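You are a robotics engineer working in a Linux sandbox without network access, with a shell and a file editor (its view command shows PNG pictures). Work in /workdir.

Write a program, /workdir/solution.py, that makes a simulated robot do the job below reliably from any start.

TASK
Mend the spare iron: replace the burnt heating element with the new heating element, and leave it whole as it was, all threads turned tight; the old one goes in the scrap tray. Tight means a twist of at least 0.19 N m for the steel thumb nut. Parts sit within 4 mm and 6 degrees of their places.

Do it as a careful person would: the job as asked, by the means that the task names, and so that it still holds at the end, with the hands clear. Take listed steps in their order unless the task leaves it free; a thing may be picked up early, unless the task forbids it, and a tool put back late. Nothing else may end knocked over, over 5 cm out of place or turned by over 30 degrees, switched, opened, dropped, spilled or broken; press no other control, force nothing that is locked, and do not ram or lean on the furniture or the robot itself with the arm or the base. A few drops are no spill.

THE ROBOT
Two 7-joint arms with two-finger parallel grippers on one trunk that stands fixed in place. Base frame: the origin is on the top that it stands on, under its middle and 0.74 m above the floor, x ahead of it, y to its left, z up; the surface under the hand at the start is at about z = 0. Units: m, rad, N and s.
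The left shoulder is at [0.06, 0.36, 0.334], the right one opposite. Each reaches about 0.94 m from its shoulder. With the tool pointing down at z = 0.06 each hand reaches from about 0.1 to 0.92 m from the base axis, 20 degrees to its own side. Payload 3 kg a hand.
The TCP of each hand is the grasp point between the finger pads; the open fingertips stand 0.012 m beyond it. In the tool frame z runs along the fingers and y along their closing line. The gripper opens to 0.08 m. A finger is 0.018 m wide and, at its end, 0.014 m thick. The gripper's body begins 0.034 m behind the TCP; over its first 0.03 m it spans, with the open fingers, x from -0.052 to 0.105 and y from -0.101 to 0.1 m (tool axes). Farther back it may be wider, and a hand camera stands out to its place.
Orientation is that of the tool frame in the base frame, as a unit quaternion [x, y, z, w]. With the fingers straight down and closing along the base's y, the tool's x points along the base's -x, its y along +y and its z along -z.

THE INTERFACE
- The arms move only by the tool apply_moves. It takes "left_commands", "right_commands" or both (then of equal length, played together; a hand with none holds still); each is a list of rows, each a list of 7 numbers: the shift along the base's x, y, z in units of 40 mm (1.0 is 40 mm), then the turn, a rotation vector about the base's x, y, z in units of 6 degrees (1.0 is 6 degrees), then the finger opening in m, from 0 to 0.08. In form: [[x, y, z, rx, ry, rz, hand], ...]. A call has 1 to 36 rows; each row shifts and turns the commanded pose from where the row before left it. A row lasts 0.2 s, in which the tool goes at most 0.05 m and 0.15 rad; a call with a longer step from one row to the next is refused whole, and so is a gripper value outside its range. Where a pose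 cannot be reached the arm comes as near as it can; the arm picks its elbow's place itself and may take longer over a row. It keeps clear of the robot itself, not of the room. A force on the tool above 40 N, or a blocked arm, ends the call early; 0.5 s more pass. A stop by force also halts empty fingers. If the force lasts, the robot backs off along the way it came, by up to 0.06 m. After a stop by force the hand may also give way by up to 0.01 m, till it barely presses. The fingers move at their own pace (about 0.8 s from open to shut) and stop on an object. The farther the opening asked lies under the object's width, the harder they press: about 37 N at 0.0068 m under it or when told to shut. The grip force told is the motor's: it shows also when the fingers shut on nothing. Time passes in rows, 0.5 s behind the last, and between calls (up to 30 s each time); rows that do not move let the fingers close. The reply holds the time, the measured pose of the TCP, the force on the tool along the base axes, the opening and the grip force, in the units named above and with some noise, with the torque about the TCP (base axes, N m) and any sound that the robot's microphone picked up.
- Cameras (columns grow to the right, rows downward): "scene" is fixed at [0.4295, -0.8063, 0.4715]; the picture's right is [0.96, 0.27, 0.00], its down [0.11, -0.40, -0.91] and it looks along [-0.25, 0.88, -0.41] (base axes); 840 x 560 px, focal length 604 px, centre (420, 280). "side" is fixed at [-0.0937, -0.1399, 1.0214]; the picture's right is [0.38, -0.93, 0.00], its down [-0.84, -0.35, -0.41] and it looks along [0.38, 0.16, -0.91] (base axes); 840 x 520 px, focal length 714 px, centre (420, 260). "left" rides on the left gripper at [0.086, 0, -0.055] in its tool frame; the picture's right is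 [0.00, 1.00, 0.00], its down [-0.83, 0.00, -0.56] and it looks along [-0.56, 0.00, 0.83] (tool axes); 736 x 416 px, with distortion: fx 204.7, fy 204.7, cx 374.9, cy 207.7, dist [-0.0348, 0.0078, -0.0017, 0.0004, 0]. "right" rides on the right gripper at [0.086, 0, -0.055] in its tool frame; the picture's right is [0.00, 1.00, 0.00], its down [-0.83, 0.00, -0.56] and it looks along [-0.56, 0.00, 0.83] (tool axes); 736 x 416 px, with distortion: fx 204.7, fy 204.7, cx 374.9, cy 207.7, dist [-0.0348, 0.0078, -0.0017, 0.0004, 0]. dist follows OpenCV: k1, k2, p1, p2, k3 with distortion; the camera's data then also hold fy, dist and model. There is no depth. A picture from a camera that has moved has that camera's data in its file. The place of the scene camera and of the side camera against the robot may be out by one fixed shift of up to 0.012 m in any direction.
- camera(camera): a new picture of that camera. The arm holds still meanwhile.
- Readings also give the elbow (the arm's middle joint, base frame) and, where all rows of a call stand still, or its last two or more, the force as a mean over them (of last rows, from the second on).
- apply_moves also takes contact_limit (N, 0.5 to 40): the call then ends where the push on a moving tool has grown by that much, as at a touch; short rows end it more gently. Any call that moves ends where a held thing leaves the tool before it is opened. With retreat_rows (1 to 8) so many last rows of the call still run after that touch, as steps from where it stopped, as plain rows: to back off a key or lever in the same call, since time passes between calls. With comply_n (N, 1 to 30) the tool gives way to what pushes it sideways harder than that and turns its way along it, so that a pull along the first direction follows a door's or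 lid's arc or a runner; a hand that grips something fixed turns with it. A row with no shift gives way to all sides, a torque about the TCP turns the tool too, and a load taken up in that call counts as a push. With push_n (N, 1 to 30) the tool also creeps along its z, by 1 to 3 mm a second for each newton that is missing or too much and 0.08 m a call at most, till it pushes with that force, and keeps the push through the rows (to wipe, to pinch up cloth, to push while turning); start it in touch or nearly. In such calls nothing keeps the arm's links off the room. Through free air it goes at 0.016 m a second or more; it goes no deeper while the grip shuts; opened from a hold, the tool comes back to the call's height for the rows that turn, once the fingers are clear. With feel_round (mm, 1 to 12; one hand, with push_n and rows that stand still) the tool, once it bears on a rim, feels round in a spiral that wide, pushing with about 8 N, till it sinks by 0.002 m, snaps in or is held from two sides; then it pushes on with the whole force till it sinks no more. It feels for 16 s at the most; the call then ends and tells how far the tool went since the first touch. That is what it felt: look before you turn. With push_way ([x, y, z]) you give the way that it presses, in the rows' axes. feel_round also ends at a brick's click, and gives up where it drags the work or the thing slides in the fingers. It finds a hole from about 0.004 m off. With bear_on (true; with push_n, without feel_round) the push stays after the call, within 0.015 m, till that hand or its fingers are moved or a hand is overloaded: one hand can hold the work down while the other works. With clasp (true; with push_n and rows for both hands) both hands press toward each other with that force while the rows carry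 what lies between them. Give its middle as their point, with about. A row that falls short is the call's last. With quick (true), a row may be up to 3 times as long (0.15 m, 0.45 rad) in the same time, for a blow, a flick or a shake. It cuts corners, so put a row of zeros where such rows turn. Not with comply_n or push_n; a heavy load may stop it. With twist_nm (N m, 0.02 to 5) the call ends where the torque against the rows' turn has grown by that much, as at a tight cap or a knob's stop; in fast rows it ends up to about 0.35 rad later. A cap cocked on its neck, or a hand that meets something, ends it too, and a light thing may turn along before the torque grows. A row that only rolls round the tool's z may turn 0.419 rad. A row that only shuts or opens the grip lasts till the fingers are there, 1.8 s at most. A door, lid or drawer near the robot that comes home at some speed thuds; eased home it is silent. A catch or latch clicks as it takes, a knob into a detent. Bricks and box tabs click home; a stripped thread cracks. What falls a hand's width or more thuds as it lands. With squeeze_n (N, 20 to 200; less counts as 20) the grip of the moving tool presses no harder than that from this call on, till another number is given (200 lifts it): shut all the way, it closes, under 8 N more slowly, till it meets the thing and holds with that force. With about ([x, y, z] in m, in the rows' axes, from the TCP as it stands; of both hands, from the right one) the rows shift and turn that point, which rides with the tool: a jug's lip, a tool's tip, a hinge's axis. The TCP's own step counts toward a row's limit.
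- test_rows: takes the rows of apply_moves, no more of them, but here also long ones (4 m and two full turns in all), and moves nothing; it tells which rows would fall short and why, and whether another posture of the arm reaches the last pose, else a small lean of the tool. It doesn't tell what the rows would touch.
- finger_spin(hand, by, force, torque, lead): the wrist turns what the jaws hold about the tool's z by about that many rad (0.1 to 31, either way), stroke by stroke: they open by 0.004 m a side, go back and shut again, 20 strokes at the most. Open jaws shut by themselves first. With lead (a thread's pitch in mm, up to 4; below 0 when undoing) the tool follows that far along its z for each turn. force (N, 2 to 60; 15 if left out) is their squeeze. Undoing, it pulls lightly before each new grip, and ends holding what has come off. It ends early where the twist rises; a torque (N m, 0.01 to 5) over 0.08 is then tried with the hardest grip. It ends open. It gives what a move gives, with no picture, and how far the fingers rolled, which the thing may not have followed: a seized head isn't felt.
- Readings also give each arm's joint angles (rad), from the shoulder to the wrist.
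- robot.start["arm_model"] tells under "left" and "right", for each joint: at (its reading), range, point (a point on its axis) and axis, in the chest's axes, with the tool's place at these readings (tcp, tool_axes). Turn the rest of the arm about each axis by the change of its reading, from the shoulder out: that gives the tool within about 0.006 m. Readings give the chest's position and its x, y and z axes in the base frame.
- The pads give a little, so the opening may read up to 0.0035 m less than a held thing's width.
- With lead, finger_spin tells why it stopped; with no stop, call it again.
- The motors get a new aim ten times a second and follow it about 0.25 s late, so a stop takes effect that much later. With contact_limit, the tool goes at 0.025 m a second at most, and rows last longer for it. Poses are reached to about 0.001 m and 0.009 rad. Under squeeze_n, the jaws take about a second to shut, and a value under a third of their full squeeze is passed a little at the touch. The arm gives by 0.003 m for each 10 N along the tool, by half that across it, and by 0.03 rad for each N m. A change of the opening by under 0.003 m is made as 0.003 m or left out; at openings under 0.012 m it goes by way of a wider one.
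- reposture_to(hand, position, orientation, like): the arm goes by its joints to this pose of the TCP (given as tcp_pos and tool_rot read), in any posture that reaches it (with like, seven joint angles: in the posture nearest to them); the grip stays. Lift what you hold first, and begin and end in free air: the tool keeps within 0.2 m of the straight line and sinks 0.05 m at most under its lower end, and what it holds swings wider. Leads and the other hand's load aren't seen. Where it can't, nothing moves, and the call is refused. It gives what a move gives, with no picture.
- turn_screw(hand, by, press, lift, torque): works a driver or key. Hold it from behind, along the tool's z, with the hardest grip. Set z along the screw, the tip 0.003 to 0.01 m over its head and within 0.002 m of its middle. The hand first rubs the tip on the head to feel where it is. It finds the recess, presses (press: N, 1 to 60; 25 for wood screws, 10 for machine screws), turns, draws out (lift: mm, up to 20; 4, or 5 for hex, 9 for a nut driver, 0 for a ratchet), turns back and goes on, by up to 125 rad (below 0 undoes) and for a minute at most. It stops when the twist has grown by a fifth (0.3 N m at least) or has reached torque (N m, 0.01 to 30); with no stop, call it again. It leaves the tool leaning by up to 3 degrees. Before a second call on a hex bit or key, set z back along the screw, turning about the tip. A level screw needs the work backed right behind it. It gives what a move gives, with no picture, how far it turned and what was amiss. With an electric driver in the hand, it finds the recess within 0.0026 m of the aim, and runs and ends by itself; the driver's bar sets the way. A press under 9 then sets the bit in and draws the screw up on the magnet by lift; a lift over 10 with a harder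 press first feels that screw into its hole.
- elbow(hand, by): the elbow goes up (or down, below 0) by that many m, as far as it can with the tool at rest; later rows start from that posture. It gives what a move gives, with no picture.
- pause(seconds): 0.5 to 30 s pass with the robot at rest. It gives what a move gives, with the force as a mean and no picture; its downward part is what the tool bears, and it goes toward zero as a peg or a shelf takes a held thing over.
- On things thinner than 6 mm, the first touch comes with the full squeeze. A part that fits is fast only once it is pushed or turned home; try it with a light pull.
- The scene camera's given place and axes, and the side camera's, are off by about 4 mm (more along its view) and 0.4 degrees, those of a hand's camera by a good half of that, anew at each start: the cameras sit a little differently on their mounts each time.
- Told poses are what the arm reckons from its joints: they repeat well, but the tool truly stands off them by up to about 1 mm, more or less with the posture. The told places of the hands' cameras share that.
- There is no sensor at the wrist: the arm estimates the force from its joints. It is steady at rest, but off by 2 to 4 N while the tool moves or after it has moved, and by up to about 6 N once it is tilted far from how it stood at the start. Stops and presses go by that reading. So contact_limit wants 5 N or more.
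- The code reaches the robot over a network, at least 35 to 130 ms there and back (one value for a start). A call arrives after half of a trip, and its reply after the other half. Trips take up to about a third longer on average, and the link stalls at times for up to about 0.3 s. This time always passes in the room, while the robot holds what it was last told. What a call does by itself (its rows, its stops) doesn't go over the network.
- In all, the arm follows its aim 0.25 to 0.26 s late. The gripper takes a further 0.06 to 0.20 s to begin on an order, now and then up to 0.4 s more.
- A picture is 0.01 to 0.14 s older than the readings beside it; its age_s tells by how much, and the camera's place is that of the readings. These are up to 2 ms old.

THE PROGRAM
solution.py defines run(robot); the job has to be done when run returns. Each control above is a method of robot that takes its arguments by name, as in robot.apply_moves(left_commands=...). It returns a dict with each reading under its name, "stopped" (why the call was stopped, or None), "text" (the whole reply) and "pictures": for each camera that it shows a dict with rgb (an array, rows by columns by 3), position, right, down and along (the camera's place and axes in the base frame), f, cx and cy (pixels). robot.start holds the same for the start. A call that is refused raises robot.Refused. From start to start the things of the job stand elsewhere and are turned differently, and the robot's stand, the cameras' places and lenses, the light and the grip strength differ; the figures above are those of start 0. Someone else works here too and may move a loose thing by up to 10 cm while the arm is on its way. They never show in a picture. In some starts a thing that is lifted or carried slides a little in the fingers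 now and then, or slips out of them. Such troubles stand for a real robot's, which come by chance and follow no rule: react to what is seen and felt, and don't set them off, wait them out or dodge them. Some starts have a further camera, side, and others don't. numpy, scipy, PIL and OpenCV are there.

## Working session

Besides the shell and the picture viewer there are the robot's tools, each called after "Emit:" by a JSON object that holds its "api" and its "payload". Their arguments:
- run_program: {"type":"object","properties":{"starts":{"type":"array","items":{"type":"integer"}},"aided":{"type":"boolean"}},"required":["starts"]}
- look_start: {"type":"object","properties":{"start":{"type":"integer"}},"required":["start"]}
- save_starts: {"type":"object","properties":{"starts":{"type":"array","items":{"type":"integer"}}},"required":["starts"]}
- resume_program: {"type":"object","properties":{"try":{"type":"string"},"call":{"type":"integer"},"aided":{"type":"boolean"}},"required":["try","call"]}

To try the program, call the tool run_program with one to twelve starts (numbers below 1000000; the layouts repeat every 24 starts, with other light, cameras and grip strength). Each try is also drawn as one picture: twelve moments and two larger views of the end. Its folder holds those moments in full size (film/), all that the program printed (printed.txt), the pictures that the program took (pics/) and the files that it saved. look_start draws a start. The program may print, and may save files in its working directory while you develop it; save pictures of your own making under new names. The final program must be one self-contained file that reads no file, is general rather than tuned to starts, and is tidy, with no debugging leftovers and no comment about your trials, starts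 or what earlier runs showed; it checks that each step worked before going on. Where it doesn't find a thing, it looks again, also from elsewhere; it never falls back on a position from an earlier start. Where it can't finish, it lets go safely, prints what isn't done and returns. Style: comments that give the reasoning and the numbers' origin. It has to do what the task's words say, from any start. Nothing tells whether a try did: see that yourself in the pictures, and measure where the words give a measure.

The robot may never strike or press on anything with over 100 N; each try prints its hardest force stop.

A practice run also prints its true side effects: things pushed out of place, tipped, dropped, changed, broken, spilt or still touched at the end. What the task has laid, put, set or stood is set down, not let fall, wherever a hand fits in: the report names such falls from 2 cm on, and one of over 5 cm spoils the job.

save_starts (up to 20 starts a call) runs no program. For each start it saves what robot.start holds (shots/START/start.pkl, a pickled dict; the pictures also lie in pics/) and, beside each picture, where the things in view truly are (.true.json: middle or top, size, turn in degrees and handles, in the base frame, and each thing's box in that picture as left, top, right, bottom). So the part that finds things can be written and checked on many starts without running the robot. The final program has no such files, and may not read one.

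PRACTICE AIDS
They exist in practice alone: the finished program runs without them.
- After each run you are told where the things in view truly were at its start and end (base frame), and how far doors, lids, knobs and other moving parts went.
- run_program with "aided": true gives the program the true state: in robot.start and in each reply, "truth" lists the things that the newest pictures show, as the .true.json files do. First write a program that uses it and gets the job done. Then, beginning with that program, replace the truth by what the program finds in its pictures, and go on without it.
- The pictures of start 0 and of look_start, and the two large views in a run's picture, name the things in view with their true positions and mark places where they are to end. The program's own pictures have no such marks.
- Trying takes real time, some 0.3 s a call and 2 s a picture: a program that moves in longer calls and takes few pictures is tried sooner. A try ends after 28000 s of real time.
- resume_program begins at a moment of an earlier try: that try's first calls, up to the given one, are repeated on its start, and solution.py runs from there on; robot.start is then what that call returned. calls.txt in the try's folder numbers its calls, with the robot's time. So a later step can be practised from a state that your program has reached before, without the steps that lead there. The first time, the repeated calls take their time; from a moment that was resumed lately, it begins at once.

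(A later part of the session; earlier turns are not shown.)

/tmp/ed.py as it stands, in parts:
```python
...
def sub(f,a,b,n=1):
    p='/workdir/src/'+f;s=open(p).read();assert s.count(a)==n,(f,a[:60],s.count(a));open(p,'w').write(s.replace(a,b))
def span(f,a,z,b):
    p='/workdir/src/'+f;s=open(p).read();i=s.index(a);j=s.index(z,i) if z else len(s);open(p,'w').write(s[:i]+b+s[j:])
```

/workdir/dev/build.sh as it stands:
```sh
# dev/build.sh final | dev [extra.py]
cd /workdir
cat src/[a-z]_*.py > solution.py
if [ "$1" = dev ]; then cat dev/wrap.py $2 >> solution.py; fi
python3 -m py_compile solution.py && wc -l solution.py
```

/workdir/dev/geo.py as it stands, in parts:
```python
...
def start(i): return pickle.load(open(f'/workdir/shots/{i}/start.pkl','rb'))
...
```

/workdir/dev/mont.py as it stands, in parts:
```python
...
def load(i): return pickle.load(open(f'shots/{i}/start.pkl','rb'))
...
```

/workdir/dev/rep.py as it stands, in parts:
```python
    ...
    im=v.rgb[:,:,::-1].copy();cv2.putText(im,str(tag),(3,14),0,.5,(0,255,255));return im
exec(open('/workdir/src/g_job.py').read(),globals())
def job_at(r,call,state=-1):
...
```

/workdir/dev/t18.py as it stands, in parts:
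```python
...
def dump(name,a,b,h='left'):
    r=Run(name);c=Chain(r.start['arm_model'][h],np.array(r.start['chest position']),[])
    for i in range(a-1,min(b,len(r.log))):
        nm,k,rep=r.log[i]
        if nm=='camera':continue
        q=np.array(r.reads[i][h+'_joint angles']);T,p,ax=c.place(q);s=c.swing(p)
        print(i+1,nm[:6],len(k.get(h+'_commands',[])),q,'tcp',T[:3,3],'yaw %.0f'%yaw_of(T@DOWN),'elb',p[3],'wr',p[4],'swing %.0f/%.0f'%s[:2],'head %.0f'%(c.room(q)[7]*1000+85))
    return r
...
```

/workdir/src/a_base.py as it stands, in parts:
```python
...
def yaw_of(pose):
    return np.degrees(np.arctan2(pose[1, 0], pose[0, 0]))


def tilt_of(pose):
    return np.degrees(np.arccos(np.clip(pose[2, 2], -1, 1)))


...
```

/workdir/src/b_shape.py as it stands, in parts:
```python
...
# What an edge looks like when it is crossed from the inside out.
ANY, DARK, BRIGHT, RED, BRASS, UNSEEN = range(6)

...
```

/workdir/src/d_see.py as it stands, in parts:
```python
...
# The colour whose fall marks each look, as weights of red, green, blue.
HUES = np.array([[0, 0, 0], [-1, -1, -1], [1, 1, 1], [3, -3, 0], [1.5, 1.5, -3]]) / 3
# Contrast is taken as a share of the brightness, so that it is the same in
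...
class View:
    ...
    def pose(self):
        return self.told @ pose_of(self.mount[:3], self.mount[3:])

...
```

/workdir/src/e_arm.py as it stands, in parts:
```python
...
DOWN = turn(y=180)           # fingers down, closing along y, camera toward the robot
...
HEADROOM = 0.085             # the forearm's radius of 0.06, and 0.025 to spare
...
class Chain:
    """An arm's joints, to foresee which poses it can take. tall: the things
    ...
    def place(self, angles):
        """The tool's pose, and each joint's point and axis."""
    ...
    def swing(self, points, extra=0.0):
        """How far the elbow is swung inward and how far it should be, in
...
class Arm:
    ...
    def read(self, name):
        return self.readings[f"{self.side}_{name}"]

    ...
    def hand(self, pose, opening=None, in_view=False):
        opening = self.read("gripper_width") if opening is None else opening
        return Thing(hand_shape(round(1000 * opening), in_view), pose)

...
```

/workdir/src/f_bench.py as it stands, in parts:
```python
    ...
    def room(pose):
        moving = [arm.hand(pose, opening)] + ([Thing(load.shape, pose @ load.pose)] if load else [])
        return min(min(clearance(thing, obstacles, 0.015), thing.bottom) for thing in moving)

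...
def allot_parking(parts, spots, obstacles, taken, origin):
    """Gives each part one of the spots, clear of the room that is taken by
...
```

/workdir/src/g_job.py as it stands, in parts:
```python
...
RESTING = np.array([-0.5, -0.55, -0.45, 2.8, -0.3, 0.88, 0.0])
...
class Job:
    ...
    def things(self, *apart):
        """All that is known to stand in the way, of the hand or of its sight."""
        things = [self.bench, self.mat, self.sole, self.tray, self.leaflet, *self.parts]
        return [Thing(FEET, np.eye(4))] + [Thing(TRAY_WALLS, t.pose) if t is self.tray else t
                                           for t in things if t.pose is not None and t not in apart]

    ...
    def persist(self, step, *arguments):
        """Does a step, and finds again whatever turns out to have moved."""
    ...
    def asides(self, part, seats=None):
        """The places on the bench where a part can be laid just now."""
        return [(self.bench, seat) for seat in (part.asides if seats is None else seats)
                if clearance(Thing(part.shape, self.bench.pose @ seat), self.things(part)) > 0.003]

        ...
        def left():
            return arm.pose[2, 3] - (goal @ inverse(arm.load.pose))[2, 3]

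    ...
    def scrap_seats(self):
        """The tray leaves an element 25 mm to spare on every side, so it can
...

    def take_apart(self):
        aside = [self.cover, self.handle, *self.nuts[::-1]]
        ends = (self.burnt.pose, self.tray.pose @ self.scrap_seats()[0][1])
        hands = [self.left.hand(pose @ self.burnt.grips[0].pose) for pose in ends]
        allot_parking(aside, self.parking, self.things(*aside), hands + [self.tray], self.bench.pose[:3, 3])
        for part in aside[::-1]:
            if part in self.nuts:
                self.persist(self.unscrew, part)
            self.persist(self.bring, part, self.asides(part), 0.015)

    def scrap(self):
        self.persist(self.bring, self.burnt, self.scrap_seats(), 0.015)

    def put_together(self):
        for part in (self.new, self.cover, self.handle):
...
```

```bash
cd /workdir/dev; cat > /tmp/e.py <<'E'
from ed import *
sub('b_shape.py','ANY, DARK, BRIGHT, RED, BRASS, UNSEEN = range(6)','ANY, DARK, BRIGHT, RED, UNSEEN = range(5)')
sub('d_see.py',', [3, -3, 0], [1.5, 1.5, -3]]) / 3',', [3, -3, 0]]) / 3')
span('g_job.py','    def take_apart(self):','    def scrap(self):','''    def take_apart(self):
        stack = [self.cover, self.handle, *self.nuts[::-1]]
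        for part in stack[::-1]:
            # Places are allotted at first, and again if something has come to lie in one.
            if not self.asides(part):
                ends = (self.burnt.pose, self.tray.pose @ self.scrap_seats()[0][1])
                hands = [self.left.hand(pose @ self.burnt.grips[0].pose) for pose in ends]
                allot_parking(stack, self.parking, self.things(*stack), hands + [self.tray], self.bench.pose[:3, 3])
            if part in self.nuts:
                self.persist(self.unscrew, part)
            self.persist(self.bring, part, self.asides(part), 0.015)
            stack.remove(part)

''')
E
PYTHONPATH=. python3 /tmp/e.py; cd ..; grep -n '.\{121,\}' src/*.py | cut -c1-100; cd dev; (OMP_NUM_THREADS=1 timeout 560 python3 dry.py $(seq 0 11) > d1.txt &  OMP_NUM_THREADS=1 timeout 560 python3 dry.py $(seq 12 23) > d2.txt; wait); cat d1.txt d2.txt | grep -c ' ok ';  cat d1.txt d2.txt | grep -v ' ok ' | cut -c1-200; head -3 d1.txt; cd ..; sh dev/build.sh dev; cp -r src dev/src_030
```

```text
24
0 r:l0 f:l0 h:l0 c:l0 b:l0 n:r5(18s) [0>0] n:l0 c:l0 h:l0 f:l0 f:l0 r:l0 r:l0 f:l0 ok cpu 65 el 42 rp 10 low 10 joint 0.01 room [6, 1, 46, 48] spin 1.8
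1 r:l0 f:l0 h:l0 c:l0 b:l0 n:l0 c:l0 h:l0 f:l0 f:l0 r:l0 r:l0 f:l0 ok cpu 30 el 32 rp 4 low 10 joint 0.03 room [1, 0, 23, 21] spin 2.0
2 r:l0 f:l0 h:l0 c:l0 b:l0 n:r19(3s) [0>0] n:l0 c:l0 h:l0 f:l0 f:l0 r:l0 r:l0 f:l0 ok cpu 38 el 30 rp 10 low 10 joint 0.04 room [6, 9, 49, 31] spin 1.8
1918 solution.py
```

Emit:
{"api": "run_program", "payload": {"starts": [100,101,102,103,104,105,106,107,108,109,110,111], "aided": true}}

```text
start 100: the program ran to its end; ended at 2079 s after 681 calls; force stops 0; side effects: none; picture: runs/030_start100/film.png
truly, at the start (base frame, m): heating element middle [0.272, -0.273, 0.019], turned -160.0 degrees; iron cover middle [0.235, -0.047, 0.044], turned -90.0 degrees; iron handle middle [0.235, -0.041, 0.089], turned -90.0 degrees; steel thumb nut middle [0.235, 0.008, 0.134], turned -90.0 degrees; steel thumb nut middle [0.235, -0.09, 0.134], turned -90.0 degrees; scrap top [0.263, 0.222, 0.004], turned -85.0 degrees; spare iron leaflet middle [0.512, 0.009, 0.133], turned -85.0 degrees; spare part board middle [0.304, -0.317, 0.004], turned -89.0 degrees; olive t-shirt middle [0.373, -0.546, 0.049], its own corners (two of the hem, then the upper outer ends) [[0.39, -0.625, 0.006], [0.361, -0.53, 0.005], [0.481, -0.617, 0.017], [0.317, -0.61, 0.005]], the middle of its top edge [0.41, -0.463, 0.011], 11% lying open; tee tub middle [0.39, -0.545, 0.04], turned -90.0 degrees; scrap tray middle [0.263, 0.222, 0.015], turned -85.0 degrees
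truly, at the end (base frame, m): heating element middle [0.234, -0.033, 0.029], turned -89.0 degrees; iron cover middle [0.235, -0.044, 0.044], turned -89.0 degrees; iron handle middle [0.234, -0.036, 0.089], turned -89.0 degrees; steel thumb nut middle [0.234, 0.012, 0.134], turned 5.0 degrees; steel thumb nut middle [0.235, -0.086, 0.134], turned -86.0 degrees; burnt heating element middle [0.283, 0.205, 0.015], turned -85.0 degrees; scrap top [0.263, 0.222, 0.004], turned -85.0 degrees; olive t-shirt middle [0.373, -0.546, 0.049], its own corners (two of the hem, then the upper outer ends) [[0.39, -0.625, 0.006], [0.361, -0.53, 0.005], [0.481, -0.617, 0.017], [0.317, -0.61, 0.005]], the middle of its top edge [0.41, -0.463, 0.011], 11% lying open; tee tub middle [0.39, -0.545, 0.04], turned -90.0 degrees; pressing cloth middle [0.168, -0.563, 0.023], its own corners [[0.121, -0.641, 0.026], [0.22, -0.636, 0.01], [0.213, -0.489, 0.03], [0.079, -0.504, 0.029]], 31% lying open; cloth dish middle [0.17, -0.57, 0.013], turned -90.0 degrees; spare part board middle [0.304, -0.317, 0.004], turned -89.0 degrees
[681 p155 2079s] END cpu 180 real 3798

start 101: the program ran to its end; ended at 1883 s after 606 calls; force stops 0; side effects: none; picture: runs/030_start101/film.png
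truly, at the start (base frame, m): heating element middle [0.352, -0.384, 0.019], turned -88.0 degrees; iron cover middle [0.335, -0.097, 0.044], turned -90.0 degrees; iron handle middle [0.335, -0.091, 0.089], turned -90.0 degrees; steel thumb nut middle [0.335, -0.042, 0.134], turned -90.0 degrees; steel thumb nut middle [0.335, -0.14, 0.134], turned -90.0 degrees; scrap top [0.396, 0.179, 0.004], turned -84.0 degrees; olive t-shirt middle [0.473, -0.596, 0.049], its own corners (two of the hem, then the upper outer ends) [[0.49, -0.675, 0.006], [0.461, -0.58, 0.005], [0.581, -0.667, 0.017], [0.417, -0.66, 0.005]], the middle of its top edge [0.51, -0.513, 0.011], 11% lying open; spare part board middle [0.399, -0.357, 0.004], turned -79.0 degrees; tee tub middle [0.49, -0.595, 0.04], turned -90.0 degrees; spare iron leaflet middle [0.597, -0.071, 0.133], turned -89.0 degrees; scrap tray middle [0.396, 0.179, 0.015], turned -84.0 degrees; pressing cloth middle [0.268, -0.613, 0.023], its own corners [[0.221, -0.691, 0.026], [0.32, -0.686, 0.01], [0.313, -0.538, 0.03], [0.179, -0.554, 0.029]], 31% lying open; cloth dish middle [0.27, -0.62, 0.013], turned -90.0 degrees
truly, at the end (base frame, m): heating element middle [0.334, -0.085, 0.029], turned -90.0 degrees; iron cover middle [0.335, -0.096, 0.044], turned -90.0 degrees; iron handle middle [0.334, -0.088, 0.089], turned -90.0 degrees; steel thumb nut middle [0.334, -0.04, 0.134], turned -124.0 degrees; steel thumb nut middle [0.335, -0.138, 0.134], turned 19.0 degrees; burnt heating element middle [0.398, 0.167, 0.015], turned -85.0 degrees; scrap top [0.396, 0.179, 0.004], turned -84.0 degrees; olive t-shirt middle [0.473, -0.596, 0.049], its own corners (two of the hem, then the upper outer ends) [[0.49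, -0.675, 0.006], [0.461, -0.58, 0.005], [0.581, -0.667, 0.017], [0.417, -0.66, 0.005]], the middle of its top edge [0.51, -0.513, 0.011], 11% lying open; pressing cloth middle [0.268, -0.613, 0.023], its own corners [[0.221, -0.691, 0.026], [0.32, -0.686, 0.01], [0.313, -0.538, 0.03], [0.179, -0.554, 0.029]], 31% lying open; tee tub middle [0.49, -0.595, 0.04], turned -90.0 degrees; cloth dish middle [0.27, -0.62, 0.013], turned -90.0 degrees; spare part board middle [0.399, -0.357, 0.004], turned -79.0 degrees
[606 p142 1883s] END cpu 154 real 3520

start 102: the program ran to its end; ended at 2195 s after 721 calls; force stops 0; side effects: none; picture: runs/030_start102/film.png
truly, at the start (base frame, m): heating element middle [0.331, -0.306, 0.016], turned -177.0 degrees; iron cover middle [0.335, -0.047, 0.044], turned -90.0 degrees; iron handle middle [0.335, -0.041, 0.089], turned -90.0 degrees; steel thumb nut middle [0.335, 0.008, 0.134], turned -90.0 degrees; steel thumb nut middle [0.335, -0.09, 0.134], turned -90.0 degrees; scrap top [0.381, 0.261, 0.004], turned -96.0 degrees; spare iron leaflet middle [0.605, -0.067, 0.133], turned -90.0 degrees; spare part board middle [0.425, -0.305, 0.004], turned -94.0 degrees; scrap tray middle [0.381, 0.261, 0.015], turned -96.0 degrees; spare iron sole middle [0.335, -0.05, 0.074], turned -90.0 degrees; olive t-shirt middle [0.473, -0.546, 0.049], its own corners (two of the hem, then the upper outer ends) [[0.49, -0.625, 0.006], [0.461, -0.53, 0.005], [0.581, -0.617, 0.017], [0.417, -0.61, 0.005]], the middle of its top edge [0.51, -0.463, 0.011], 11% lying open; repair mat middle [0.335, -0.05, 0.008], turned -90.0 degrees; tee tub middle [0.49, -0.545, 0.04], turned -90.0 degrees
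truly, at the end (base frame, m): heating element middle [0.333, -0.039, 0.029], turned -90.0 degrees; iron cover middle [0.333, -0.048, 0.044], turned -91.0 degrees; iron handle middle [0.332, -0.042, 0.089], turned -91.0 degrees; steel thumb nut middle [0.334, 0.008, 0.134], turned -88.0 degrees; steel thumb nut middle [0.333, -0.09, 0.134], turned 24.0 degrees; burnt heating element middle [0.379, 0.248, 0.015], turned -96.0 degrees; scrap top [0.381, 0.261, 0.004], turned -96.0 degrees; olive t-shirt middle [0.473, -0.546, 0.049], its own corners (two of the hem, then the upper outer ends) [[0.49, -0.625, 0.006], [0.461, -0.53, 0.005], [0.581, -0.617, 0.017], [0.417, -0.61, 0.005]], the middle of its top edge [0.51, -0.463, 0.011], 11% lying open; pressing cloth middle [0.268, -0.563, 0.023], its own corners [[0.221, -0.641, 0.026], [0.32, -0.636, 0.01], [0.313, -0.488, 0.03], [0.179, -0.504, 0.029]], 31% lying open; tee tub middle [0.49, -0.545, 0.04], turned -90.0 degrees; cloth dish middle [0.27, -0.57, 0.013], turned -90.0 degrees; spare part board middle [0.425, -0.306, 0.004], turned -94.0 degrees
truly, parts that move: door lever turns from 0 (shut) to 40 (open) degrees: -0 at the start, -0 to -0 on the way, -0 at the end
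[721 p178 2195s] END cpu 274 real 4115

start 103: the program ran to its end; ended at 8 s after 5 calls; force stops 0; side effects: none; picture: runs/030_start103/film.png
truly, at the start (base frame, m): heating element middle [0.226, -0.447, 0.019], turned -175.0 degrees; iron cover middle [0.235, -0.147, 0.044], turned -90.0 degrees; iron handle middle [0.235, -0.141, 0.089], turned -90.0 degrees; steel thumb nut middle [0.235, -0.092, 0.134], turned -90.0 degrees; steel thumb nut middle [0.235, -0.19, 0.134], turned -90.0 degrees; scrap top [0.347, 0.156, 0.004], turned -91.0 degrees; spare iron leaflet middle [0.505, -0.214, 0.133], turned -87.0 degrees; olive t-shirt middle [0.373, -0.646, 0.049], its own corners (two of the hem, then the upper outer ends) [[0.39, -0.725, 0.006], [0.361, -0.63, 0.005], [0.481, -0.717, 0.017], [0.317, -0.71, 0.005]], the middle of its top edge [0.41, -0.563, 0.011], 11% lying open; spare part board middle [0.253, -0.412, 0.004], turned -83.0 degrees; tee tub middle [0.39, -0.645, 0.04], turned -90.0 degrees; pressing cloth middle [0.168, -0.663, 0.023], its own corners [[0.121, -0.741, 0.026], [0.22, -0.736, 0.01], [0.213, -0.589, 0.03], [0.079, -0.604, 0.029]], 31% lying open; cloth dish middle [0.17, -0.67, 0.013], turned -90.0 degrees
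truly, at the end (base frame, m): heating element middle [0.226, -0.447, 0.019], turned -175.0 degrees; iron cover middle [0.235, -0.147, 0.044], turned -90.0 degrees; iron handle middle [0.235, -0.141, 0.089], turned -90.0 degrees; steel thumb nut middle [0.235, -0.092, 0.134], turned -90.0 degrees; steel thumb nut middle [0.235, -0.19, 0.134], turned -90.0 degrees; scrap top [0.347, 0.156, 0.004], turned -91.0 degrees; olive t-shirt middle [0.373, -0.646, 0.049], its own corners (two of the hem, then the upper outer ends) [[0.39, -0.725, 0.006], [0.361, -0.63, 0.005], [0.481, -0.717, 0.017], [0.317, -0.71, 0.005]], the middle of its top edge [0.41, -0.563, 0.011], 11% lying open; tee tub middle [0.39, -0.645, 0.04], turned -90.0 degrees; spare iron leaflet middle [0.505, -0.214, 0.133], turned -87.0 degrees; pressing cloth middle [0.168, -0.663, 0.023], its own corners [[0.121, -0.741, 0.026], [0.22, -0.736, 0.01], [0.213, -0.589, 0.03], [0.079, -0.604, 0.029]], 31% lying open; cloth dish middle [0.17, -0.67, 0.013], turned -90.0 degrees; spare part board middle [0.253, -0.412, 0.004], turned -83.0 degrees; scrap tray middle [0.347, 0.156, 0.015], turned -91.0 degrees; spare iron sole middle [0.235, -0.15, 0.074], turned -90.0 degrees; repair mat middle [0.235, -0.15, 0.008], turned -90.0 degrees
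Stopped because the left arm could not change its posture: stopped (left hand): the arm was blocked (forearm on something outside); the commanded pose is now the measured one. Not done: finding the things; taking the iron apart; putting the burnt element in the scrap tray; fitting the new element, the cover and the handle; turning the nuts tight; checking the work; drawing the hand back.
[5 p0 8s] END cpu 0 real 8

start 104: the program ran to its end; ended at 2298 s after 699 calls; force stops 0; side effects: none; picture: runs/030_start104/film.png
truly, at the start (base frame, m): heating element middle [0.234, -0.344, 0.019], turned -151.0 degrees; iron cover middle [0.235, -0.097, 0.044], turned -90.0 degrees; iron handle middle [0.235, -0.091, 0.089], turned -90.0 degrees; steel thumb nut middle [0.235, -0.042, 0.134], turned -90.0 degrees; steel thumb nut middle [0.235, -0.14, 0.134], turned -90.0 degrees; scrap top [0.268, 0.196, 0.004], turned -79.0 degrees; spare iron leaflet middle [0.5, -0.114, 0.133], turned -90.0 degrees; olive t-shirt middle [0.373, -0.596, 0.049], its own corners (two of the hem, then the upper outer ends) [[0.39, -0.675, 0.006], [0.361, -0.58, 0.005], [0.481, -0.667, 0.017], [0.317, -0.66, 0.005]], the middle of its top edge [0.41, -0.513, 0.011], 11% lying open; tee tub middle [0.39, -0.595, 0.04], turned -90.0 degrees; spare part board middle [0.297, -0.358, 0.004], turned -79.0 degrees; spare iron sole middle [0.235, -0.1, 0.074], turned -90.0 degrees; repair mat middle [0.235, -0.1, 0.008], turned -90.0 degrees; scrap tray middle [0.268, 0.196, 0.015], turned -79.0 degrees
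truly, at the end (base frame, m): heating element middle [0.235, -0.088, 0.029], turned -90.0 degrees; iron cover middle [0.234, -0.097, 0.044], turned -90.0 degrees; iron handle middle [0.234, -0.09, 0.089], turned -90.0 degrees; steel thumb nut middle [0.234, -0.042, 0.134], turned -149.0 degrees; steel thumb nut middle [0.233, -0.14, 0.134], turned 120.0 degrees; burnt heating element middle [0.289, 0.182, 0.015], turned -79.0 degrees; scrap top [0.268, 0.196, 0.004], turned -79.0 degrees; olive t-shirt middle [0.373, -0.596, 0.049], its own corners (two of the hem, then the upper outer ends) [[0.39, -0.675, 0.006], [0.361, -0.58, 0.005], [0.481, -0.667, 0.017], [0.317, -0.66, 0.005]], the middle of its top edge [0.41, -0.513, 0.011], 11% lying open; tee tub middle [0.39, -0.595, 0.04], turned -90.0 degrees; pressing cloth middle [0.168, -0.613, 0.023], its own corners [[0.121, -0.691, 0.026], [0.22, -0.686, 0.01], [0.213, -0.539, 0.03], [0.079, -0.554, 0.029]], 31% lying open; cloth dish middle [0.17, -0.62, 0.013], turned -90.0 degrees; spare part board middle [0.297, -0.358, 0.004], turned -79.0 degrees; door lever middle [0.672, 0.712, 0.281], turned to -0.0 degrees (shut 0.0, open 40.0)
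truly, parts that move: door lever turns from 0 (shut) to 40 (open) degrees: -0 at the start, -0 to -0 on the way, -0 at the end
[699 p160 2298s] END cpu 205 real 4336

start 105: the program ran to its end; ended at 2583 s after 713 calls; force stops 0; side effects: none; picture: runs/030_start105/film.png
truly, at the start (base frame, m): heating element middle [0.309, -0.298, 0.019], turned -176.0 degrees; iron cover middle [0.235, -0.097, 0.044], turned -90.0 degrees; iron handle middle [0.235, -0.091, 0.089], turned -90.0 degrees; steel thumb nut middle [0.235, -0.042, 0.134], turned -90.0 degrees; steel thumb nut middle [0.235, -0.14, 0.134], turned -90.0 degrees; scrap top [0.279, 0.185, 0.004], turned -89.0 degrees; spare iron leaflet middle [0.512, -0.187, 0.133], turned -91.0 degrees; scrap tray middle [0.279, 0.185, 0.015], turned -89.0 degrees; spare iron sole middle [0.235, -0.1, 0.074], turned -90.0 degrees; repair mat middle [0.235, -0.1, 0.008], turned -90.0 degrees; spare part board middle [0.315, -0.36, 0.004], turned -90.0 degrees
truly, at the end (base frame, m): heating element middle [0.232, -0.088, 0.029], turned -91.0 degrees; iron cover middle [0.233, -0.097, 0.044], turned -92.0 degrees; iron handle middle [0.233, -0.091, 0.089], turned -91.0 degrees; steel thumb nut middle [0.235, -0.041, 0.134], turned 63.0 degrees; steel thumb nut middle [0.232, -0.139, 0.134], turned 16.0 degrees; burnt heating element middle [0.279, 0.17, 0.015], turned -89.0 degrees; scrap top [0.279, 0.185, 0.004], turned -89.0 degrees; olive t-shirt middle [0.373, -0.596, 0.049], its own corners (two of the hem, then the upper outer ends) [[0.39, -0.675, 0.006], [0.361, -0.58, 0.005], [0.481, -0.667, 0.017], [0.317, -0.66, 0.005]], the middle of its top edge [0.41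, -0.513, 0.011], 11% lying open; tee tub middle [0.39, -0.595, 0.04], turned -90.0 degrees; pressing cloth middle [0.168, -0.613, 0.023], its own corners [[0.121, -0.691, 0.026], [0.22, -0.686, 0.01], [0.213, -0.539, 0.03], [0.079, -0.554, 0.029]], 31% lying open; cloth dish middle [0.17, -0.62, 0.013], turned -90.0 degrees; spare part board middle [0.315, -0.36, 0.004], turned -90.0 degrees
[713 p164 2583s] END cpu 216 real 5026

start 106: the program ran to its end; ended at 2236 s after 654 calls; force stops 0; side effects: none; picture: runs/030_start106/film.png
truly, at the start (base frame, m): heating element middle [0.378, -0.287, 0.016], turned -86.0 degrees; iron cover middle [0.235, -0.097, 0.044], turned -90.0 degrees; iron handle middle [0.235, -0.091, 0.089], turned -90.0 degrees; steel thumb nut middle [0.235, -0.042, 0.134], turned -90.0 degrees; steel thumb nut middle [0.235, -0.14, 0.134], turned -90.0 degrees; scrap top [0.316, 0.186, 0.004], turned -105.0 degrees; spare iron leaflet middle [0.535, -0.1, 0.133], turned -90.0 degrees; scrap tray middle [0.316, 0.186, 0.015], turned -105.0 degrees; spare iron sole middle [0.235, -0.1, 0.074], turned -90.0 degrees; spare part board middle [0.315, -0.36, 0.004], turned -90.0 degrees; repair mat middle [0.235, -0.1, 0.008], turned -90.0 degrees
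truly, at the end (base frame, m): heating element middle [0.234, -0.088, 0.029], turned -90.0 degrees; iron cover middle [0.234, -0.096, 0.044], turned -91.0 degrees; iron handle middle [0.234, -0.091, 0.089], turned -90.0 degrees; steel thumb nut middle [0.234, -0.042, 0.134], turned -66.0 degrees; steel thumb nut middle [0.234, -0.14, 0.134], turned 132.0 degrees; burnt heating element middle [0.313, 0.172, 0.015], turned -105.0 degrees; scrap top [0.316, 0.186, 0.004], turned -105.0 degrees; olive t-shirt middle [0.373, -0.596, 0.049], its own corners (two of the hem, then the upper outer ends) [[0.39, -0.675, 0.006], [0.361, -0.58, 0.005], [0.481, -0.667, 0.017], [0.317, -0.66, 0.005]], the middle of its top edge [0.41, -0.513, 0.011], 11% lying open; tee tub middle [0.39, -0.595, 0.04], turned -90.0 degrees; pressing cloth middle [0.168, -0.613, 0.023], its own corners [[0.121, -0.691, 0.026], [0.22, -0.686, 0.01], [0.213, -0.539, 0.03], [0.079, -0.554, 0.029]], 31% lying open; cloth dish middle [0.17, -0.62, 0.013], turned -90.0 degrees; spare part board middle [0.315, -0.36, 0.004], turned -90.0 degrees
[654 p156 2236s] END cpu 214 real 4283

start 107: the program ran to its end; ended at 2637 s after 723 calls; force stops 0; side effects: none; picture: runs/030_start107/film.png
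truly, at the start (base frame, m): heating element middle [0.281, -0.391, 0.019], turned -164.0 degrees; iron cover middle [0.235, -0.097, 0.044], turned -90.0 degrees; iron handle middle [0.235, -0.091, 0.089], turned -90.0 degrees; steel thumb nut middle [0.235, -0.042, 0.134], turned -90.0 degrees; steel thumb nut middle [0.235, -0.14, 0.134], turned -90.0 degrees; scrap top [0.304, 0.215, 0.004], turned -89.0 degrees; olive t-shirt middle [0.373, -0.596, 0.049], its own corners (two of the hem, then the upper outer ends) [[0.39, -0.675, 0.006], [0.361, -0.58, 0.005], [0.481, -0.667, 0.017], [0.317, -0.66, 0.005]], the middle of its top edge [0.41, -0.513, 0.011], 11% lying open; tee tub middle [0.39, -0.595, 0.04], turned -90.0 degrees; spare iron leaflet middle [0.505, -0.101, 0.133], turned -91.0 degrees; spare part board middle [0.286, -0.354, 0.004], turned -88.0 degrees; scrap tray middle [0.304, 0.215, 0.015], turned -89.0 degrees; pressing cloth middle [0.168, -0.613, 0.023], its own corners [[0.121, -0.691, 0.026], [0.22, -0.686, 0.01], [0.213, -0.539, 0.03], [0.079, -0.554, 0.029]], 31% lying open; spare iron sole middle [0.235, -0.1, 0.074], turned -90.0 degrees; cloth dish middle [0.17, -0.62, 0.013], turned -90.0 degrees
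truly, at the end (base frame, m): heating element middle [0.235, -0.086, 0.029], turned -91.0 degrees; iron cover middle [0.234, -0.095, 0.044], turned -91.0 degrees; iron handle middle [0.235, -0.089, 0.089], turned -91.0 degrees; steel thumb nut middle [0.235, -0.04, 0.134], turned -19.0 degrees; steel thumb nut middle [0.234, -0.138, 0.134], turned 20.0 degrees; burnt heating element middle [0.303, 0.202, 0.015], turned -89.0 degrees; scrap top [0.304, 0.215, 0.004], turned -89.0 degrees; olive t-shirt middle [0.373, -0.596, 0.049], its own corners (two of the hem, then the upper outer ends) [[0.39, -0.675, 0.006], [0.361, -0.58, 0.005], [0.481, -0.667, 0.017], [0.317, -0.66, 0.005]], the middle of its top edge [0.41, -0.513, 0.011], 11% lying open; tee tub middle [0.39, -0.595, 0.04], turned -90.0 degrees; pressing cloth middle [0.168, -0.613, 0.023], its own corners [[0.121, -0.691, 0.026], [0.22, -0.686, 0.01], [0.213, -0.539, 0.03], [0.079, -0.554, 0.029]], 31% lying open; cloth dish middle [0.17, -0.62, 0.013], turned -90.0 degrees; spare part board middle [0.286, -0.354, 0.004], turned -88.0 degrees
[723 p175 2636s] END cpu 173 real 5084

start 108: the program ran to its end; ended at 2029 s after 665 calls; force stops 0; side effects: none; picture: runs/030_start108/film.png
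truly, at the start (base frame, m): heating element middle [0.278, -0.325, 0.019], turned -56.0 degrees; iron cover middle [0.235, -0.047, 0.044], turned -90.0 degrees; iron handle middle [0.235, -0.041, 0.089], turned -90.0 degrees; steel thumb nut middle [0.235, 0.008, 0.134], turned -90.0 degrees; steel thumb nut middle [0.235, -0.09, 0.134], turned -90.0 degrees; scrap top [0.325, 0.269, 0.004], turned -101.0 degrees; scrap tray middle [0.325, 0.269, 0.015], turned -101.0 degrees; spare iron leaflet middle [0.502, -0.138, 0.133], turned -87.0 degrees; spare iron sole middle [0.235, -0.05, 0.074], turned -90.0 degrees; spare part board middle [0.303, -0.308, 0.004], turned -97.0 degrees; repair mat middle [0.235, -0.05, 0.008], turned -90.0 degrees
truly, at the end (base frame, m): heating element middle [0.234, -0.039, 0.029], turned -89.0 degrees; iron cover middle [0.235, -0.049, 0.044], turned -88.0 degrees; iron handle middle [0.235, -0.044, 0.089], turned -88.0 degrees; steel thumb nut middle [0.233, 0.006, 0.134], turned -158.0 degrees; steel thumb nut middle [0.237, -0.092, 0.134], turned 123.0 degrees; burnt heating element middle [0.323, 0.256, 0.015], turned -101.0 degrees; scrap top [0.325, 0.269, 0.004], turned -101.0 degrees; olive t-shirt middle [0.373, -0.546, 0.049], its own corners (two of the hem, then the upper outer ends) [[0.39, -0.625, 0.006], [0.361, -0.53, 0.005], [0.481, -0.617, 0.017], [0.317, -0.61, 0.005]], the middle of its top edge [0.41, -0.463, 0.011], 11% lying open; tee tub middle [0.39, -0.545, 0.04], turned -90.0 degrees; pressing cloth middle [0.168, -0.563, 0.023], its own corners [[0.121, -0.641, 0.026], [0.22, -0.636, 0.01], [0.213, -0.489, 0.03], [0.079, -0.504, 0.029]], 31% lying open; cloth dish middle [0.17, -0.57, 0.013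], turned -90.0 degrees; spare part board middle [0.303, -0.308, 0.004], turned -97.0 degrees; door lever middle [0.672, 0.762, 0.281], turned to -0.0 degrees (shut 0.0, open 40.0); scrap tray middle [0.325, 0.269, 0.015], turned -101.0 degrees
truly, parts that move: door lever turns from 0 (shut) to 40 (open) degrees: -0 at the start, -0 to -0 on the way, -0 at the end
[665 p147 2029s] END cpu 154 real 3912

start 109: the program ran to its end; ended at 2495 s after 710 calls; force stops 0; side effects: none; picture: runs/030_start109/film.png
truly, at the start (base frame, m): heating element middle [0.246, -0.296, 0.019], turned -99.0 degrees; iron cover middle [0.235, -0.047, 0.044], turned -90.0 degrees; iron handle middle [0.235, -0.041, 0.089], turned -90.0 degrees; steel thumb nut middle [0.235, 0.008, 0.134], turned -90.0 degrees; steel thumb nut middle [0.235, -0.09, 0.134], turned -90.0 degrees; scrap top [0.267, 0.233, 0.004], turned -105.0 degrees; spare iron leaflet middle [0.515, -0.05, 0.133], turned -94.0 degrees; spare iron sole middle [0.235, -0.05, 0.074], turned -90.0 degrees; scrap tray middle [0.267, 0.233, 0.015], turned -105.0 degrees; repair mat middle [0.235, -0.05, 0.008], turned -90.0 degrees; spare part board middle [0.296, -0.311, 0.004], turned -94.0 degrees
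truly, at the end (base frame, m): heating element middle [0.235, -0.035, 0.029], turned -91.0 degrees; iron cover middle [0.234, -0.043, 0.044], turned -90.0 degrees; iron handle middle [0.236, -0.037, 0.089], turned -90.0 degrees; steel thumb nut middle [0.235, 0.013, 0.134], turned 55.0 degrees; steel thumb nut middle [0.235, -0.085, 0.134], turned 19.0 degrees; burnt heating element middle [0.264, 0.22, 0.015], turned -105.0 degrees; scrap top [0.267, 0.233, 0.004], turned -105.0 degrees; olive t-shirt middle [0.373, -0.546, 0.049], its own corners (two of the hem, then the upper outer ends) [[0.39, -0.625, 0.006], [0.361, -0.53, 0.005], [0.481, -0.617, 0.017], [0.317, -0.61, 0.005]], the middle of its top edge [0.41, -0.463, 0.011], 11% lying open; tee tub middle [0.39, -0.545, 0.04], turned -90.0 degrees; pressing cloth middle [0.168, -0.563, 0.023], its own corners [[0.121, -0.641, 0.026], [0.22, -0.636, 0.01], [0.213, -0.489, 0.03], [0.079, -0.504, 0.029]], 31% lying open; cloth dish middle [0.17, -0.57, 0.013], turned -90.0 degrees; spare part board middle [0.296, -0.311, 0.004], turned -94.0 degrees
[710 p163 2495s] END cpu 156 real 4880

start 110: the program ran to its end; ended at 2408 s after 686 calls; force stops 0; side effects: none; picture: runs/030_start110/film.png
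truly, at the start (base frame, m): heating element middle [0.348, -0.326, 0.023], turned -26.0 degrees; iron cover middle [0.285, -0.097, 0.044], turned -90.0 degrees; iron handle middle [0.285, -0.091, 0.089], turned -90.0 degrees; steel thumb nut middle [0.285, -0.042, 0.134], turned -90.0 degrees; steel thumb nut middle [0.285, -0.14, 0.134], turned -90.0 degrees; scrap top [0.332, 0.21, 0.004], turned -80.0 degrees; olive t-shirt middle [0.423, -0.596, 0.049], its own corners (two of the hem, then the upper outer ends) [[0.44, -0.675, 0.006], [0.411, -0.58, 0.005], [0.531, -0.667, 0.017], [0.367, -0.66, 0.005]], the middle of its top edge [0.46, -0.513, 0.011], 11% lying open; tee tub middle [0.44, -0.595, 0.04], turned -90.0 degrees; spare part board middle [0.376, -0.365, 0.004], turned -91.0 degrees; spare iron leaflet middle [0.562, -0.114, 0.133], turned -89.0 degrees; scrap tray middle [0.332, 0.21, 0.015], turned -80.0 degrees; spare iron sole middle [0.285, -0.1, 0.074], turned -90.0 degrees
truly, at the end (base frame, m): heating element middle [0.285, -0.089, 0.029], turned -92.0 degrees; iron cover middle [0.285, -0.098, 0.044], turned -92.0 degrees; iron handle middle [0.284, -0.092, 0.089], turned -92.0 degrees; steel thumb nut middle [0.286, -0.043, 0.134], turned -142.0 degrees; steel thumb nut middle [0.283, -0.141, 0.134], turned 17.0 degrees; burnt heating element middle [0.335, 0.197, 0.015], turned -80.0 degrees; scrap top [0.332, 0.21, 0.004], turned -80.0 degrees; olive t-shirt middle [0.423, -0.596, 0.049], its own corners (two of the hem, then the upper outer ends) [[0.44, -0.675, 0.006], [0.411, -0.58, 0.005], [0.531, -0.667, 0.017], [0.367, -0.66, 0.005]], the middle of its top edge [0.46, -0.513, 0.011], 11% lying open; tee tub middle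 [0.44, -0.595, 0.04], turned -90.0 degrees; pressing cloth middle [0.218, -0.613, 0.023], its own corners [[0.171, -0.691, 0.026], [0.27, -0.686, 0.01], [0.263, -0.538, 0.03], [0.129, -0.554, 0.029]], 31% lying open; cloth dish middle [0.22, -0.62, 0.013], turned -90.0 degrees; spare part board middle [0.376, -0.365, 0.004], turned -91.0 degrees
truly, parts that move: door lever turns from 0 (shut) to 40 (open) degrees: -0 at the start, -0 to -0 on the way, -0 at the end
[686 p169 2408s] END cpu 193 real 4782

start 111: the program ran to its end; ended at 2502 s after 718 calls; force stops 0; side effects: none; picture: runs/030_start111/film.png
truly, at the start (base frame, m): heating element middle [0.27, -0.302, 0.019], turned 165.0 degrees; iron cover middle [0.285, -0.047, 0.044], turned -90.0 degrees; iron handle middle [0.285, -0.041, 0.089], turned -90.0 degrees; steel thumb nut middle [0.285, 0.008, 0.134], turned -90.0 degrees; steel thumb nut middle [0.285, -0.09, 0.134], turned -90.0 degrees; scrap top [0.328, 0.27, 0.004], turned -92.0 degrees; spare iron leaflet middle [0.563, -0.096, 0.133], turned -91.0 degrees; olive t-shirt middle [0.422, -0.546, 0.049], its own corners (two of the hem, then the upper outer ends) [[0.44, -0.625, 0.006], [0.411, -0.53, 0.005], [0.531, -0.617, 0.017], [0.366, -0.61, 0.005]], the middle of its top edge [0.46, -0.463, 0.011], 11% lying open; scrap tray middle [0.328, 0.27, 0.015], turned -92.0 degrees; spare part board middle [0.302, -0.312, 0.004], turned -108.0 degrees; tee tub middle [0.44, -0.545, 0.04], turned -90.0 degrees; spare iron sole middle [0.285, -0.05, 0.074], turned -90.0 degrees
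truly, at the end (base frame, m): heating element middle [0.283, -0.035, 0.029], turned -91.0 degrees; iron cover middle [0.284, -0.044, 0.044], turned -91.0 degrees; iron handle middle [0.283, -0.038, 0.089], turned -91.0 degrees; steel thumb nut middle [0.285, 0.011, 0.134], turned -139.0 degrees; steel thumb nut middle [0.283, -0.087, 0.134], turned -21.0 degrees; burnt heating element middle [0.326, 0.256, 0.015], turned -93.0 degrees; scrap top [0.328, 0.27, 0.004], turned -92.0 degrees; olive t-shirt middle [0.422, -0.546, 0.049], its own corners (two of the hem, then the upper outer ends) [[0.44, -0.625, 0.006], [0.411, -0.53, 0.005], [0.531, -0.617, 0.017], [0.366, -0.61, 0.005]], the middle of its top edge [0.46, -0.463, 0.011], 11% lying open; tee tub middle [0.44, -0.545, 0.04], turned -90.0 degrees; pressing cloth middle [0.217, -0.563, 0.023], its own corners [[0.17, -0.641, 0.026], [0.27, -0.636, 0.01], [0.263, -0.489, 0.03], [0.129, -0.504, 0.029]], 31% lying open; cloth dish middle [0.22, -0.57, 0.013], turned -90.0 degrees; spare part board middle [0.302, -0.312, 0.004], turned -108.0 degrees; scrap tray middle [0.328, 0.27, 0.015], turned -92.0 degrees
truly, parts that move: door lever turns from 0 (shut) to 40 (open) degrees: -0 at the start, -0 to -0 on the way, -0 at the end
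[718 p169 2502s] END cpu 235 real 4728
```

```bash
cd /workdir; cat runs/030_start103/say.txt | cut -c1-260; cd dev; cat > t59.py <<'E'
import pickle,glob,sys
exec(''.join(open(f).read() for f in sorted(glob.glob('/workdir/src/[a-z]_*.py'))),globals())
np.set_printoptions(precision=3,suppress=True,linewidth=200)
st,log,S=pickle.load(open('/workdir/runs/030_start103/log.pkl','rb'))
c=Chain(st['arm_model']['left'],np.array(st['chest position']),[])
print(st['left_tcp_pos'],st['left_joint angles'],c.room(np.array(st['left_joint angles']))[7]+HEADROOM)
for name,k,r in log:
    q=np.array(r['left_joint angles']);print(name,k.get('hand'),r['left_tcp_pos'],q,'head',round(c.room(q)[7]+HEADROOM,3),'swing',round(c.swing(c.place(q)[1])[0]))
# headroom along the first reposture in all logged runs
for d in sorted(glob.glob('/workdir/runs/0[23]*/log.pkl')):
    if d.split('/')[3]<'028':continue
    st,log,S=pickle.load(open(d,'rb'));o=[]
    for h in('left','right'):
        c=Chain(st['arm_model'][h],np.array(st['chest position']),[])
        q0=np.array(st[h+'_joint angles']);q=np.array(log[1][2][h+'_joint angles'])
        hs=[c.room(q+k*(RESTING-q))[7]+HEADROOM for k in np.linspace(0,1,30)]
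        o.append(f"{h[0]} y{st[h+'_tcp_pos'][1]:.2f} {1000*(c.room(q0)[7]+HEADROOM):.0f}>{1000*hs[0]:.0f}>{1000*min(hs):.0f}")
    m=[t['centre'][0] for t in st['truth'] if t['name']=='iron cover']
    if m[0]<.24:print(d.split('/')[3],*o)
E
python3 t59.py
```

```text
[1 p0 1s]    apply_moves {} p=[0.5597, -0.0676, 0.3088] F=[1.5, 0.7, 0.5] w=0.08 STOP=stopped in row 3 (left hand): the arm was blocked (forearm on somethin the left forearm leant on something, up to 25 N | head pan, tilt: [-0.124, 1.117]
[2 p0 3s]    apply_moves {} p=[0.3598, -0.4643, 0.29] F=[0.6, 0.3, -0.6] w=0.08 STOP= the left forearm leant on something, up to 14 N | head pan, tilt: [-0.124, 1.117]
[3 p0 4s]    reposture_to {'hand': 'right', 'position': [0.269, -0.636, 0.247]} p=[0.2689, -0.6359, 0.247] F=[-0.6, -0.3, -0.7] w=0.08 STOP= the left forearm leant on something, up to 17 N | head pan, tilt: [-0.124, 1.117]
[4 p0 7s]    reposture_to {'hand': 'right', 'position': [0.38, -0.63, 0.239]} p=[0.3802, -0.63, 0.2392] F=[-0.5, 1.4, 0.5] w=0.08 STOP= the left forearm leant on something, up to 19 N | head pan, tilt: [-0.124, 1.117]
[5 p0 8s]    reposture_to {'hand': 'left', 'position': [0.3, -0.0, 0.22]} p=[0.5559, -0.0667, 0.3057] F=[1.4, -0.1, 3.0] w=0.08 STOP=stopped (left hand): the arm was blocked (forearm on something outside the left forearm leant on something, up to 41 N | head p
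[5 p0 8s] END cpu 0 real 8
[0.5882, -0.068, 0.3233] [0.401, 0.438, 0.346, 1.515, -0.154, 1.215, 0.771] 0.055918396700380235
apply_moves None [0.5597, -0.0676, 0.3088] [ 0.401  0.372  0.356  1.649 -0.14   1.147  0.796] head 0.05 swing -8
apply_moves None [0.5597, -0.0677, 0.3091] [ 0.401  0.372  0.356  1.648 -0.14   1.147  0.796] head 0.05 swing -8
reposture_to right [0.5599, -0.0678, 0.3096] [ 0.401  0.372  0.356  1.648 -0.14   1.147  0.796] head 0.05 swing -8
reposture_to right [0.5598, -0.0678, 0.3095] [ 0.401  0.372  0.356  1.648 -0.14   1.147  0.796] head 0.05 swing -8
reposture_to left [0.5559, -0.0667, 0.3057] [ 0.4    0.368  0.358  1.662 -0.129  1.143  0.796] head 0.05 swing -8
028_start10 l y0.03 61>96>79 r y-0.35 58>156>153
028_start11 l y0.02 48>109>80 r y-0.43 56>121>121
028_start12 l y0.10 46>117>100 r y-0.26 69>151>141
028_start13 l y0.08 61>113>94 r y-0.22 89>146>133
028_start19 l y0.14 51>127>107 r y-0.24 68>147>137
028_start4 l y0.15 59>118>106 r y-0.27 74>152>144
028_start7 l y-0.01 48>109>74 r y-0.43 157>159>159
028_start8 l y-0.00 63>89>71 r y-0.46 54>147>147
029_start10 l y0.03 61>95>78 r y-0.35 58>156>153
029_start12 l y0.10 46>117>100 r y-0.26 69>151>141
029_start24 l y0.15 58>121>109 r y-0.26 79>146>141
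029_start28 l y0.11 63>119>98 r y-0.20 67>141>127
029_start32 l y0.06 64>106>87 r y-0.37 74>136>136
029_start33 l y0.08 82>112>94 r y-0.48 46>141>141
029_start36 l y0.11 63>119>97 r y-0.32 81>142>140
029_start4 l y0.15 59>117>106 r y-0.27 74>152>144
029_start8 l y-0.00 63>89>71 r y-0.46 54>147>147
030_start100 l y0.15 51>130>109 r y-0.31 73>134>131
030_start103 l y-0.07 56>50>11 r y-0.46 113>147>147
030_start104 l y0.03 56>100>78 r y-0.43 78>147>147
030_start105 l y0.04 69>97>80 r y-0.27 84>151>145
030_start106 l y0.06 62>106>87 r y-0.27 63>152>144
030_start107 l y0.07 52>110>91 r y-0.49 70>128>128
030_start108 l y0.16 65>119>109 r y-0.24 54>150>138
030_start109 l y0.08 70>113>95 r y-0.20 58>141>127
```

Emit:
{"api": "save_starts", "payload": {"starts": [2407,2431,2455,2479,2503,2527,2551,2575,2405,2429,2453,2477,2408,2432,2456,2414,2438,2418,2442,2416]}}

```text
shots/2407: start.pkl, pics/000_scene.true.json, pics/000_right.true.json, pics/000_left.true.json, pics/000_side.true.json
shots/2431: start.pkl, pics/000_scene.true.json, pics/000_right.true.json, pics/000_left.true.json, pics/000_side.true.json
shots/2455: start.pkl, pics/000_scene.true.json, pics/000_right.true.json, pics/000_left.true.json, pics/000_side.true.json
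shots/2479: start.pkl, pics/000_scene.true.json, pics/000_right.true.json, pics/000_left.true.json, pics/000_side.true.json
shots/2503: start.pkl, pics/000_scene.true.json, pics/000_right.true.json, pics/000_left.true.json, pics/000_side.true.json
shots/2527: start.pkl, pics/000_scene.true.json, pics/000_right.true.json, pics/000_left.true.json, pics/000_side.true.json
shots/2551: start.pkl, pics/000_scene.true.json, pics/000_right.true.json, pics/000_left.true.json, pics/000_side.true.json
shots/2575: start.pkl, pics/000_scene.true.json, pics/000_right.true.json, pics/000_left.true.json, pics/000_side.true.json
shots/2405: start.pkl, pics/000_scene.true.json, pics/000_right.true.json, pics/000_left.true.json, pics/000_side.true.json
shots/2429: start.pkl, pics/000_scene.true.json, pics/000_right.true.json, pics/000_left.true.json, pics/000_side.true.json
shots/2453: start.pkl, pics/000_scene.true.json, pics/000_right.true.json, pics/000_left.true.json, pics/000_side.true.json
shots/2477: start.pkl, pics/000_scene.true.json, pics/000_right.true.json, pics/000_left.true.json, pics/000_side.true.json
shots/2408: start.pkl, pics/000_scene.true.json, pics/000_right.true.json, pics/000_left.true.json, pics/000_side.true.json
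shots/2432: start.pkl, pics/000_scene.true.json, pics/000_right.true.json, pics/000_left.true.json, pics/000_side.true.json
shots/2456: start.pkl, pics/000_scene.true.json, pics/000_right.true.json, pics/000_left.true.json, pics/000_side.true.json
shots/2414: start.pkl, pics/000_scene.true.json, pics/000_right.true.json, pics/000_left.true.json, pics/000_side.true.json
shots/2438: start.pkl, pics/000_scene.true.json, pics/000_right.true.json, pics/000_left.true.json, pics/000_side.true.json
shots/2418: start.pkl, pics/000_scene.true.json, pics/000_right.true.json, pics/000_left.true.json, pics/000_side.true.json
shots/2442: start.pkl, pics/000_scene.true.json, pics/000_right.true.json, pics/000_left.true.json, pics/000_side.true.json
shots/2416: start.pkl, pics/000_scene.true.json, pics/000_right.true.json, pics/000_left.true.json, pics/000_side.true.json
```

```bash
cd /workdir; ls shots | wc -l
```

```text
48
```

```bash
cd /workdir/dev; cat > starts.py <<'E'
# collects start postures -> data/starts.pkl : {n:(start without pictures, mat x, mat y)}
import pickle,glob,json,numpy as np
from geo import things
out={}
for f in glob.glob('/workdir/shots/*/start.pkl'):
    out[int(f.split('/')[3])]=pickle.load(open(f,'rb'))
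for f in glob.glob('/workdir/runs/0*/log.pkl'):
    n=int(f.split('/')[3].split('start')[1])
    if n not in out:
        s=pickle.load(open(f,'rb'))[0]
        if s['t']==0: out[n]=s
res={}
for n,s in out.items():
    c=things(n%24)['iron cover']['centre']
    res[n]=({k:v for k,v in s.items() if k not in('pictures','truth')},c[0],c[1]-.003)
pickle.dump(res,open('data/starts.pkl','wb'))
E
python3 starts.py; cat > t60.py <<'E'
import pickle,glob,sys
exec(''.join(open(f).read() for f in sorted(glob.glob('/workdir/src/[a-z]_*.py'))),globals())
np.set_printoptions(precision=2,suppress=True,linewidth=200)
ST=pickle.load(open('data/starts.pkl','rb'));S0=SHELF
def head(c,q,mx):
    global SHELF
    SHELF=tuple((x+mx-.235,z) for x,z in S0);h=c.room(q)[7]+HEADROOM;SHELF=S0;return h*1000
if __name__=='__main__':
  for h in('left','right'):
    rows=[]
    for n,(s,mx,my) in sorted(ST.items(),key=lambda a:(a[0]%24,a[0])):
        c=Chain(s['arm_model'][h],np.array(s['chest position']),[]);q=np.array(s[h+'_joint angles']);p=np.array(s[h+'_tcp_pos']);d=p-c.points[1]
        rows.append([n,mx,my,*p,np.hypot(*d[:2]),np.degrees(np.arctan2(d[1]*c.side,d[0])),q[1],c.swing(c.place(q)[1])[0],head(c,q,mx),tilt_of(c.place(q)[0]@DOWN),yaw_of(c.place(q)[0]@DOWN)])
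    r=np.array(rows);print(h,len(r),'n mx my x y z rad bear q2 swing head tilt yaw');print(r.min(0));print(r.max(0));print(r[np.argsort(-r[:,8])[:9 if h=='left' else 4]])
E
python3 t60.py
```

```text
left 65 n mx my x y z rad bear q2 swing head tilt yaw
[  0.     0.23  -0.15   0.33  -0.09   0.3    0.4  -55.08  -0.47 -20.61  45.52   0.    -0.19]
[2575.      0.34    0.      0.66    0.23    0.41    0.68  -14.96    0.48   12.77  110.4     0.28    0.22]
[[2479.      0.23   -0.15    0.55   -0.09    0.35    0.67  -42.58    0.48  -20.61   51.62    0.04    0.06]
 [2551.      0.23   -0.15    0.55   -0.08    0.33    0.66  -41.74    0.44  -16.95   52.02    0.01    0.17]
 [ 103.      0.23   -0.15    0.59   -0.07    0.32    0.68  -39.01    0.44   -8.72   55.92    0.03    0.03]
 [2405.      0.34   -0.1     0.66    0.13    0.3     0.65  -21.17    0.39   12.77   64.19    0.08   -0.19]
 [  29.      0.34   -0.1     0.62    0.06    0.31    0.64  -28.25    0.35   12.42   69.94    0.08    0.22]
 [2453.      0.34   -0.1     0.61    0.09    0.31    0.62  -25.97    0.27    9.95   65.4     0.07    0.14]
 [2418.      0.34    0.      0.59    0.22    0.32    0.55  -14.96    0.01   -0.08   62.71    0.04   -0.06]
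 [2429.      0.34   -0.1     0.55    0.12    0.32    0.54  -26.34    0.      0.01   72.07    0.04   -0.11]
 [   6.      0.34   -0.05    0.58    0.22    0.33    0.54  -15.47   -0.02    0.13   60.45    0.03    0.06]]
right 65 n mx my x y z rad bear q2 swing head tilt yaw
[  0.     0.23  -0.15   0.33  -0.57   0.3    0.28 -25.48  -0.95 -25.49  46.33   0.01  -0.3 ]
[2575.      0.34    0.      0.58   -0.17    0.41    0.52   32.81   -0.04    6.56  157.28    0.22    0.52]
[[  16.      0.34   -0.05    0.58   -0.35    0.31    0.52   -1.37   -0.04    0.02   67.49    0.22    0.27]
 [ 102.      0.34   -0.05    0.56   -0.24    0.31    0.52  -13.9    -0.06    0.4    73.59    0.09    0.05]
 [   5.      0.34   -0.1     0.57   -0.35    0.36    0.51   -0.9    -0.12   -0.1    53.63    0.04    0.05]
 [2442.      0.34    0.      0.51   -0.18    0.36    0.48  -21.53   -0.23    1.76   74.02    0.05    0.07]]
```

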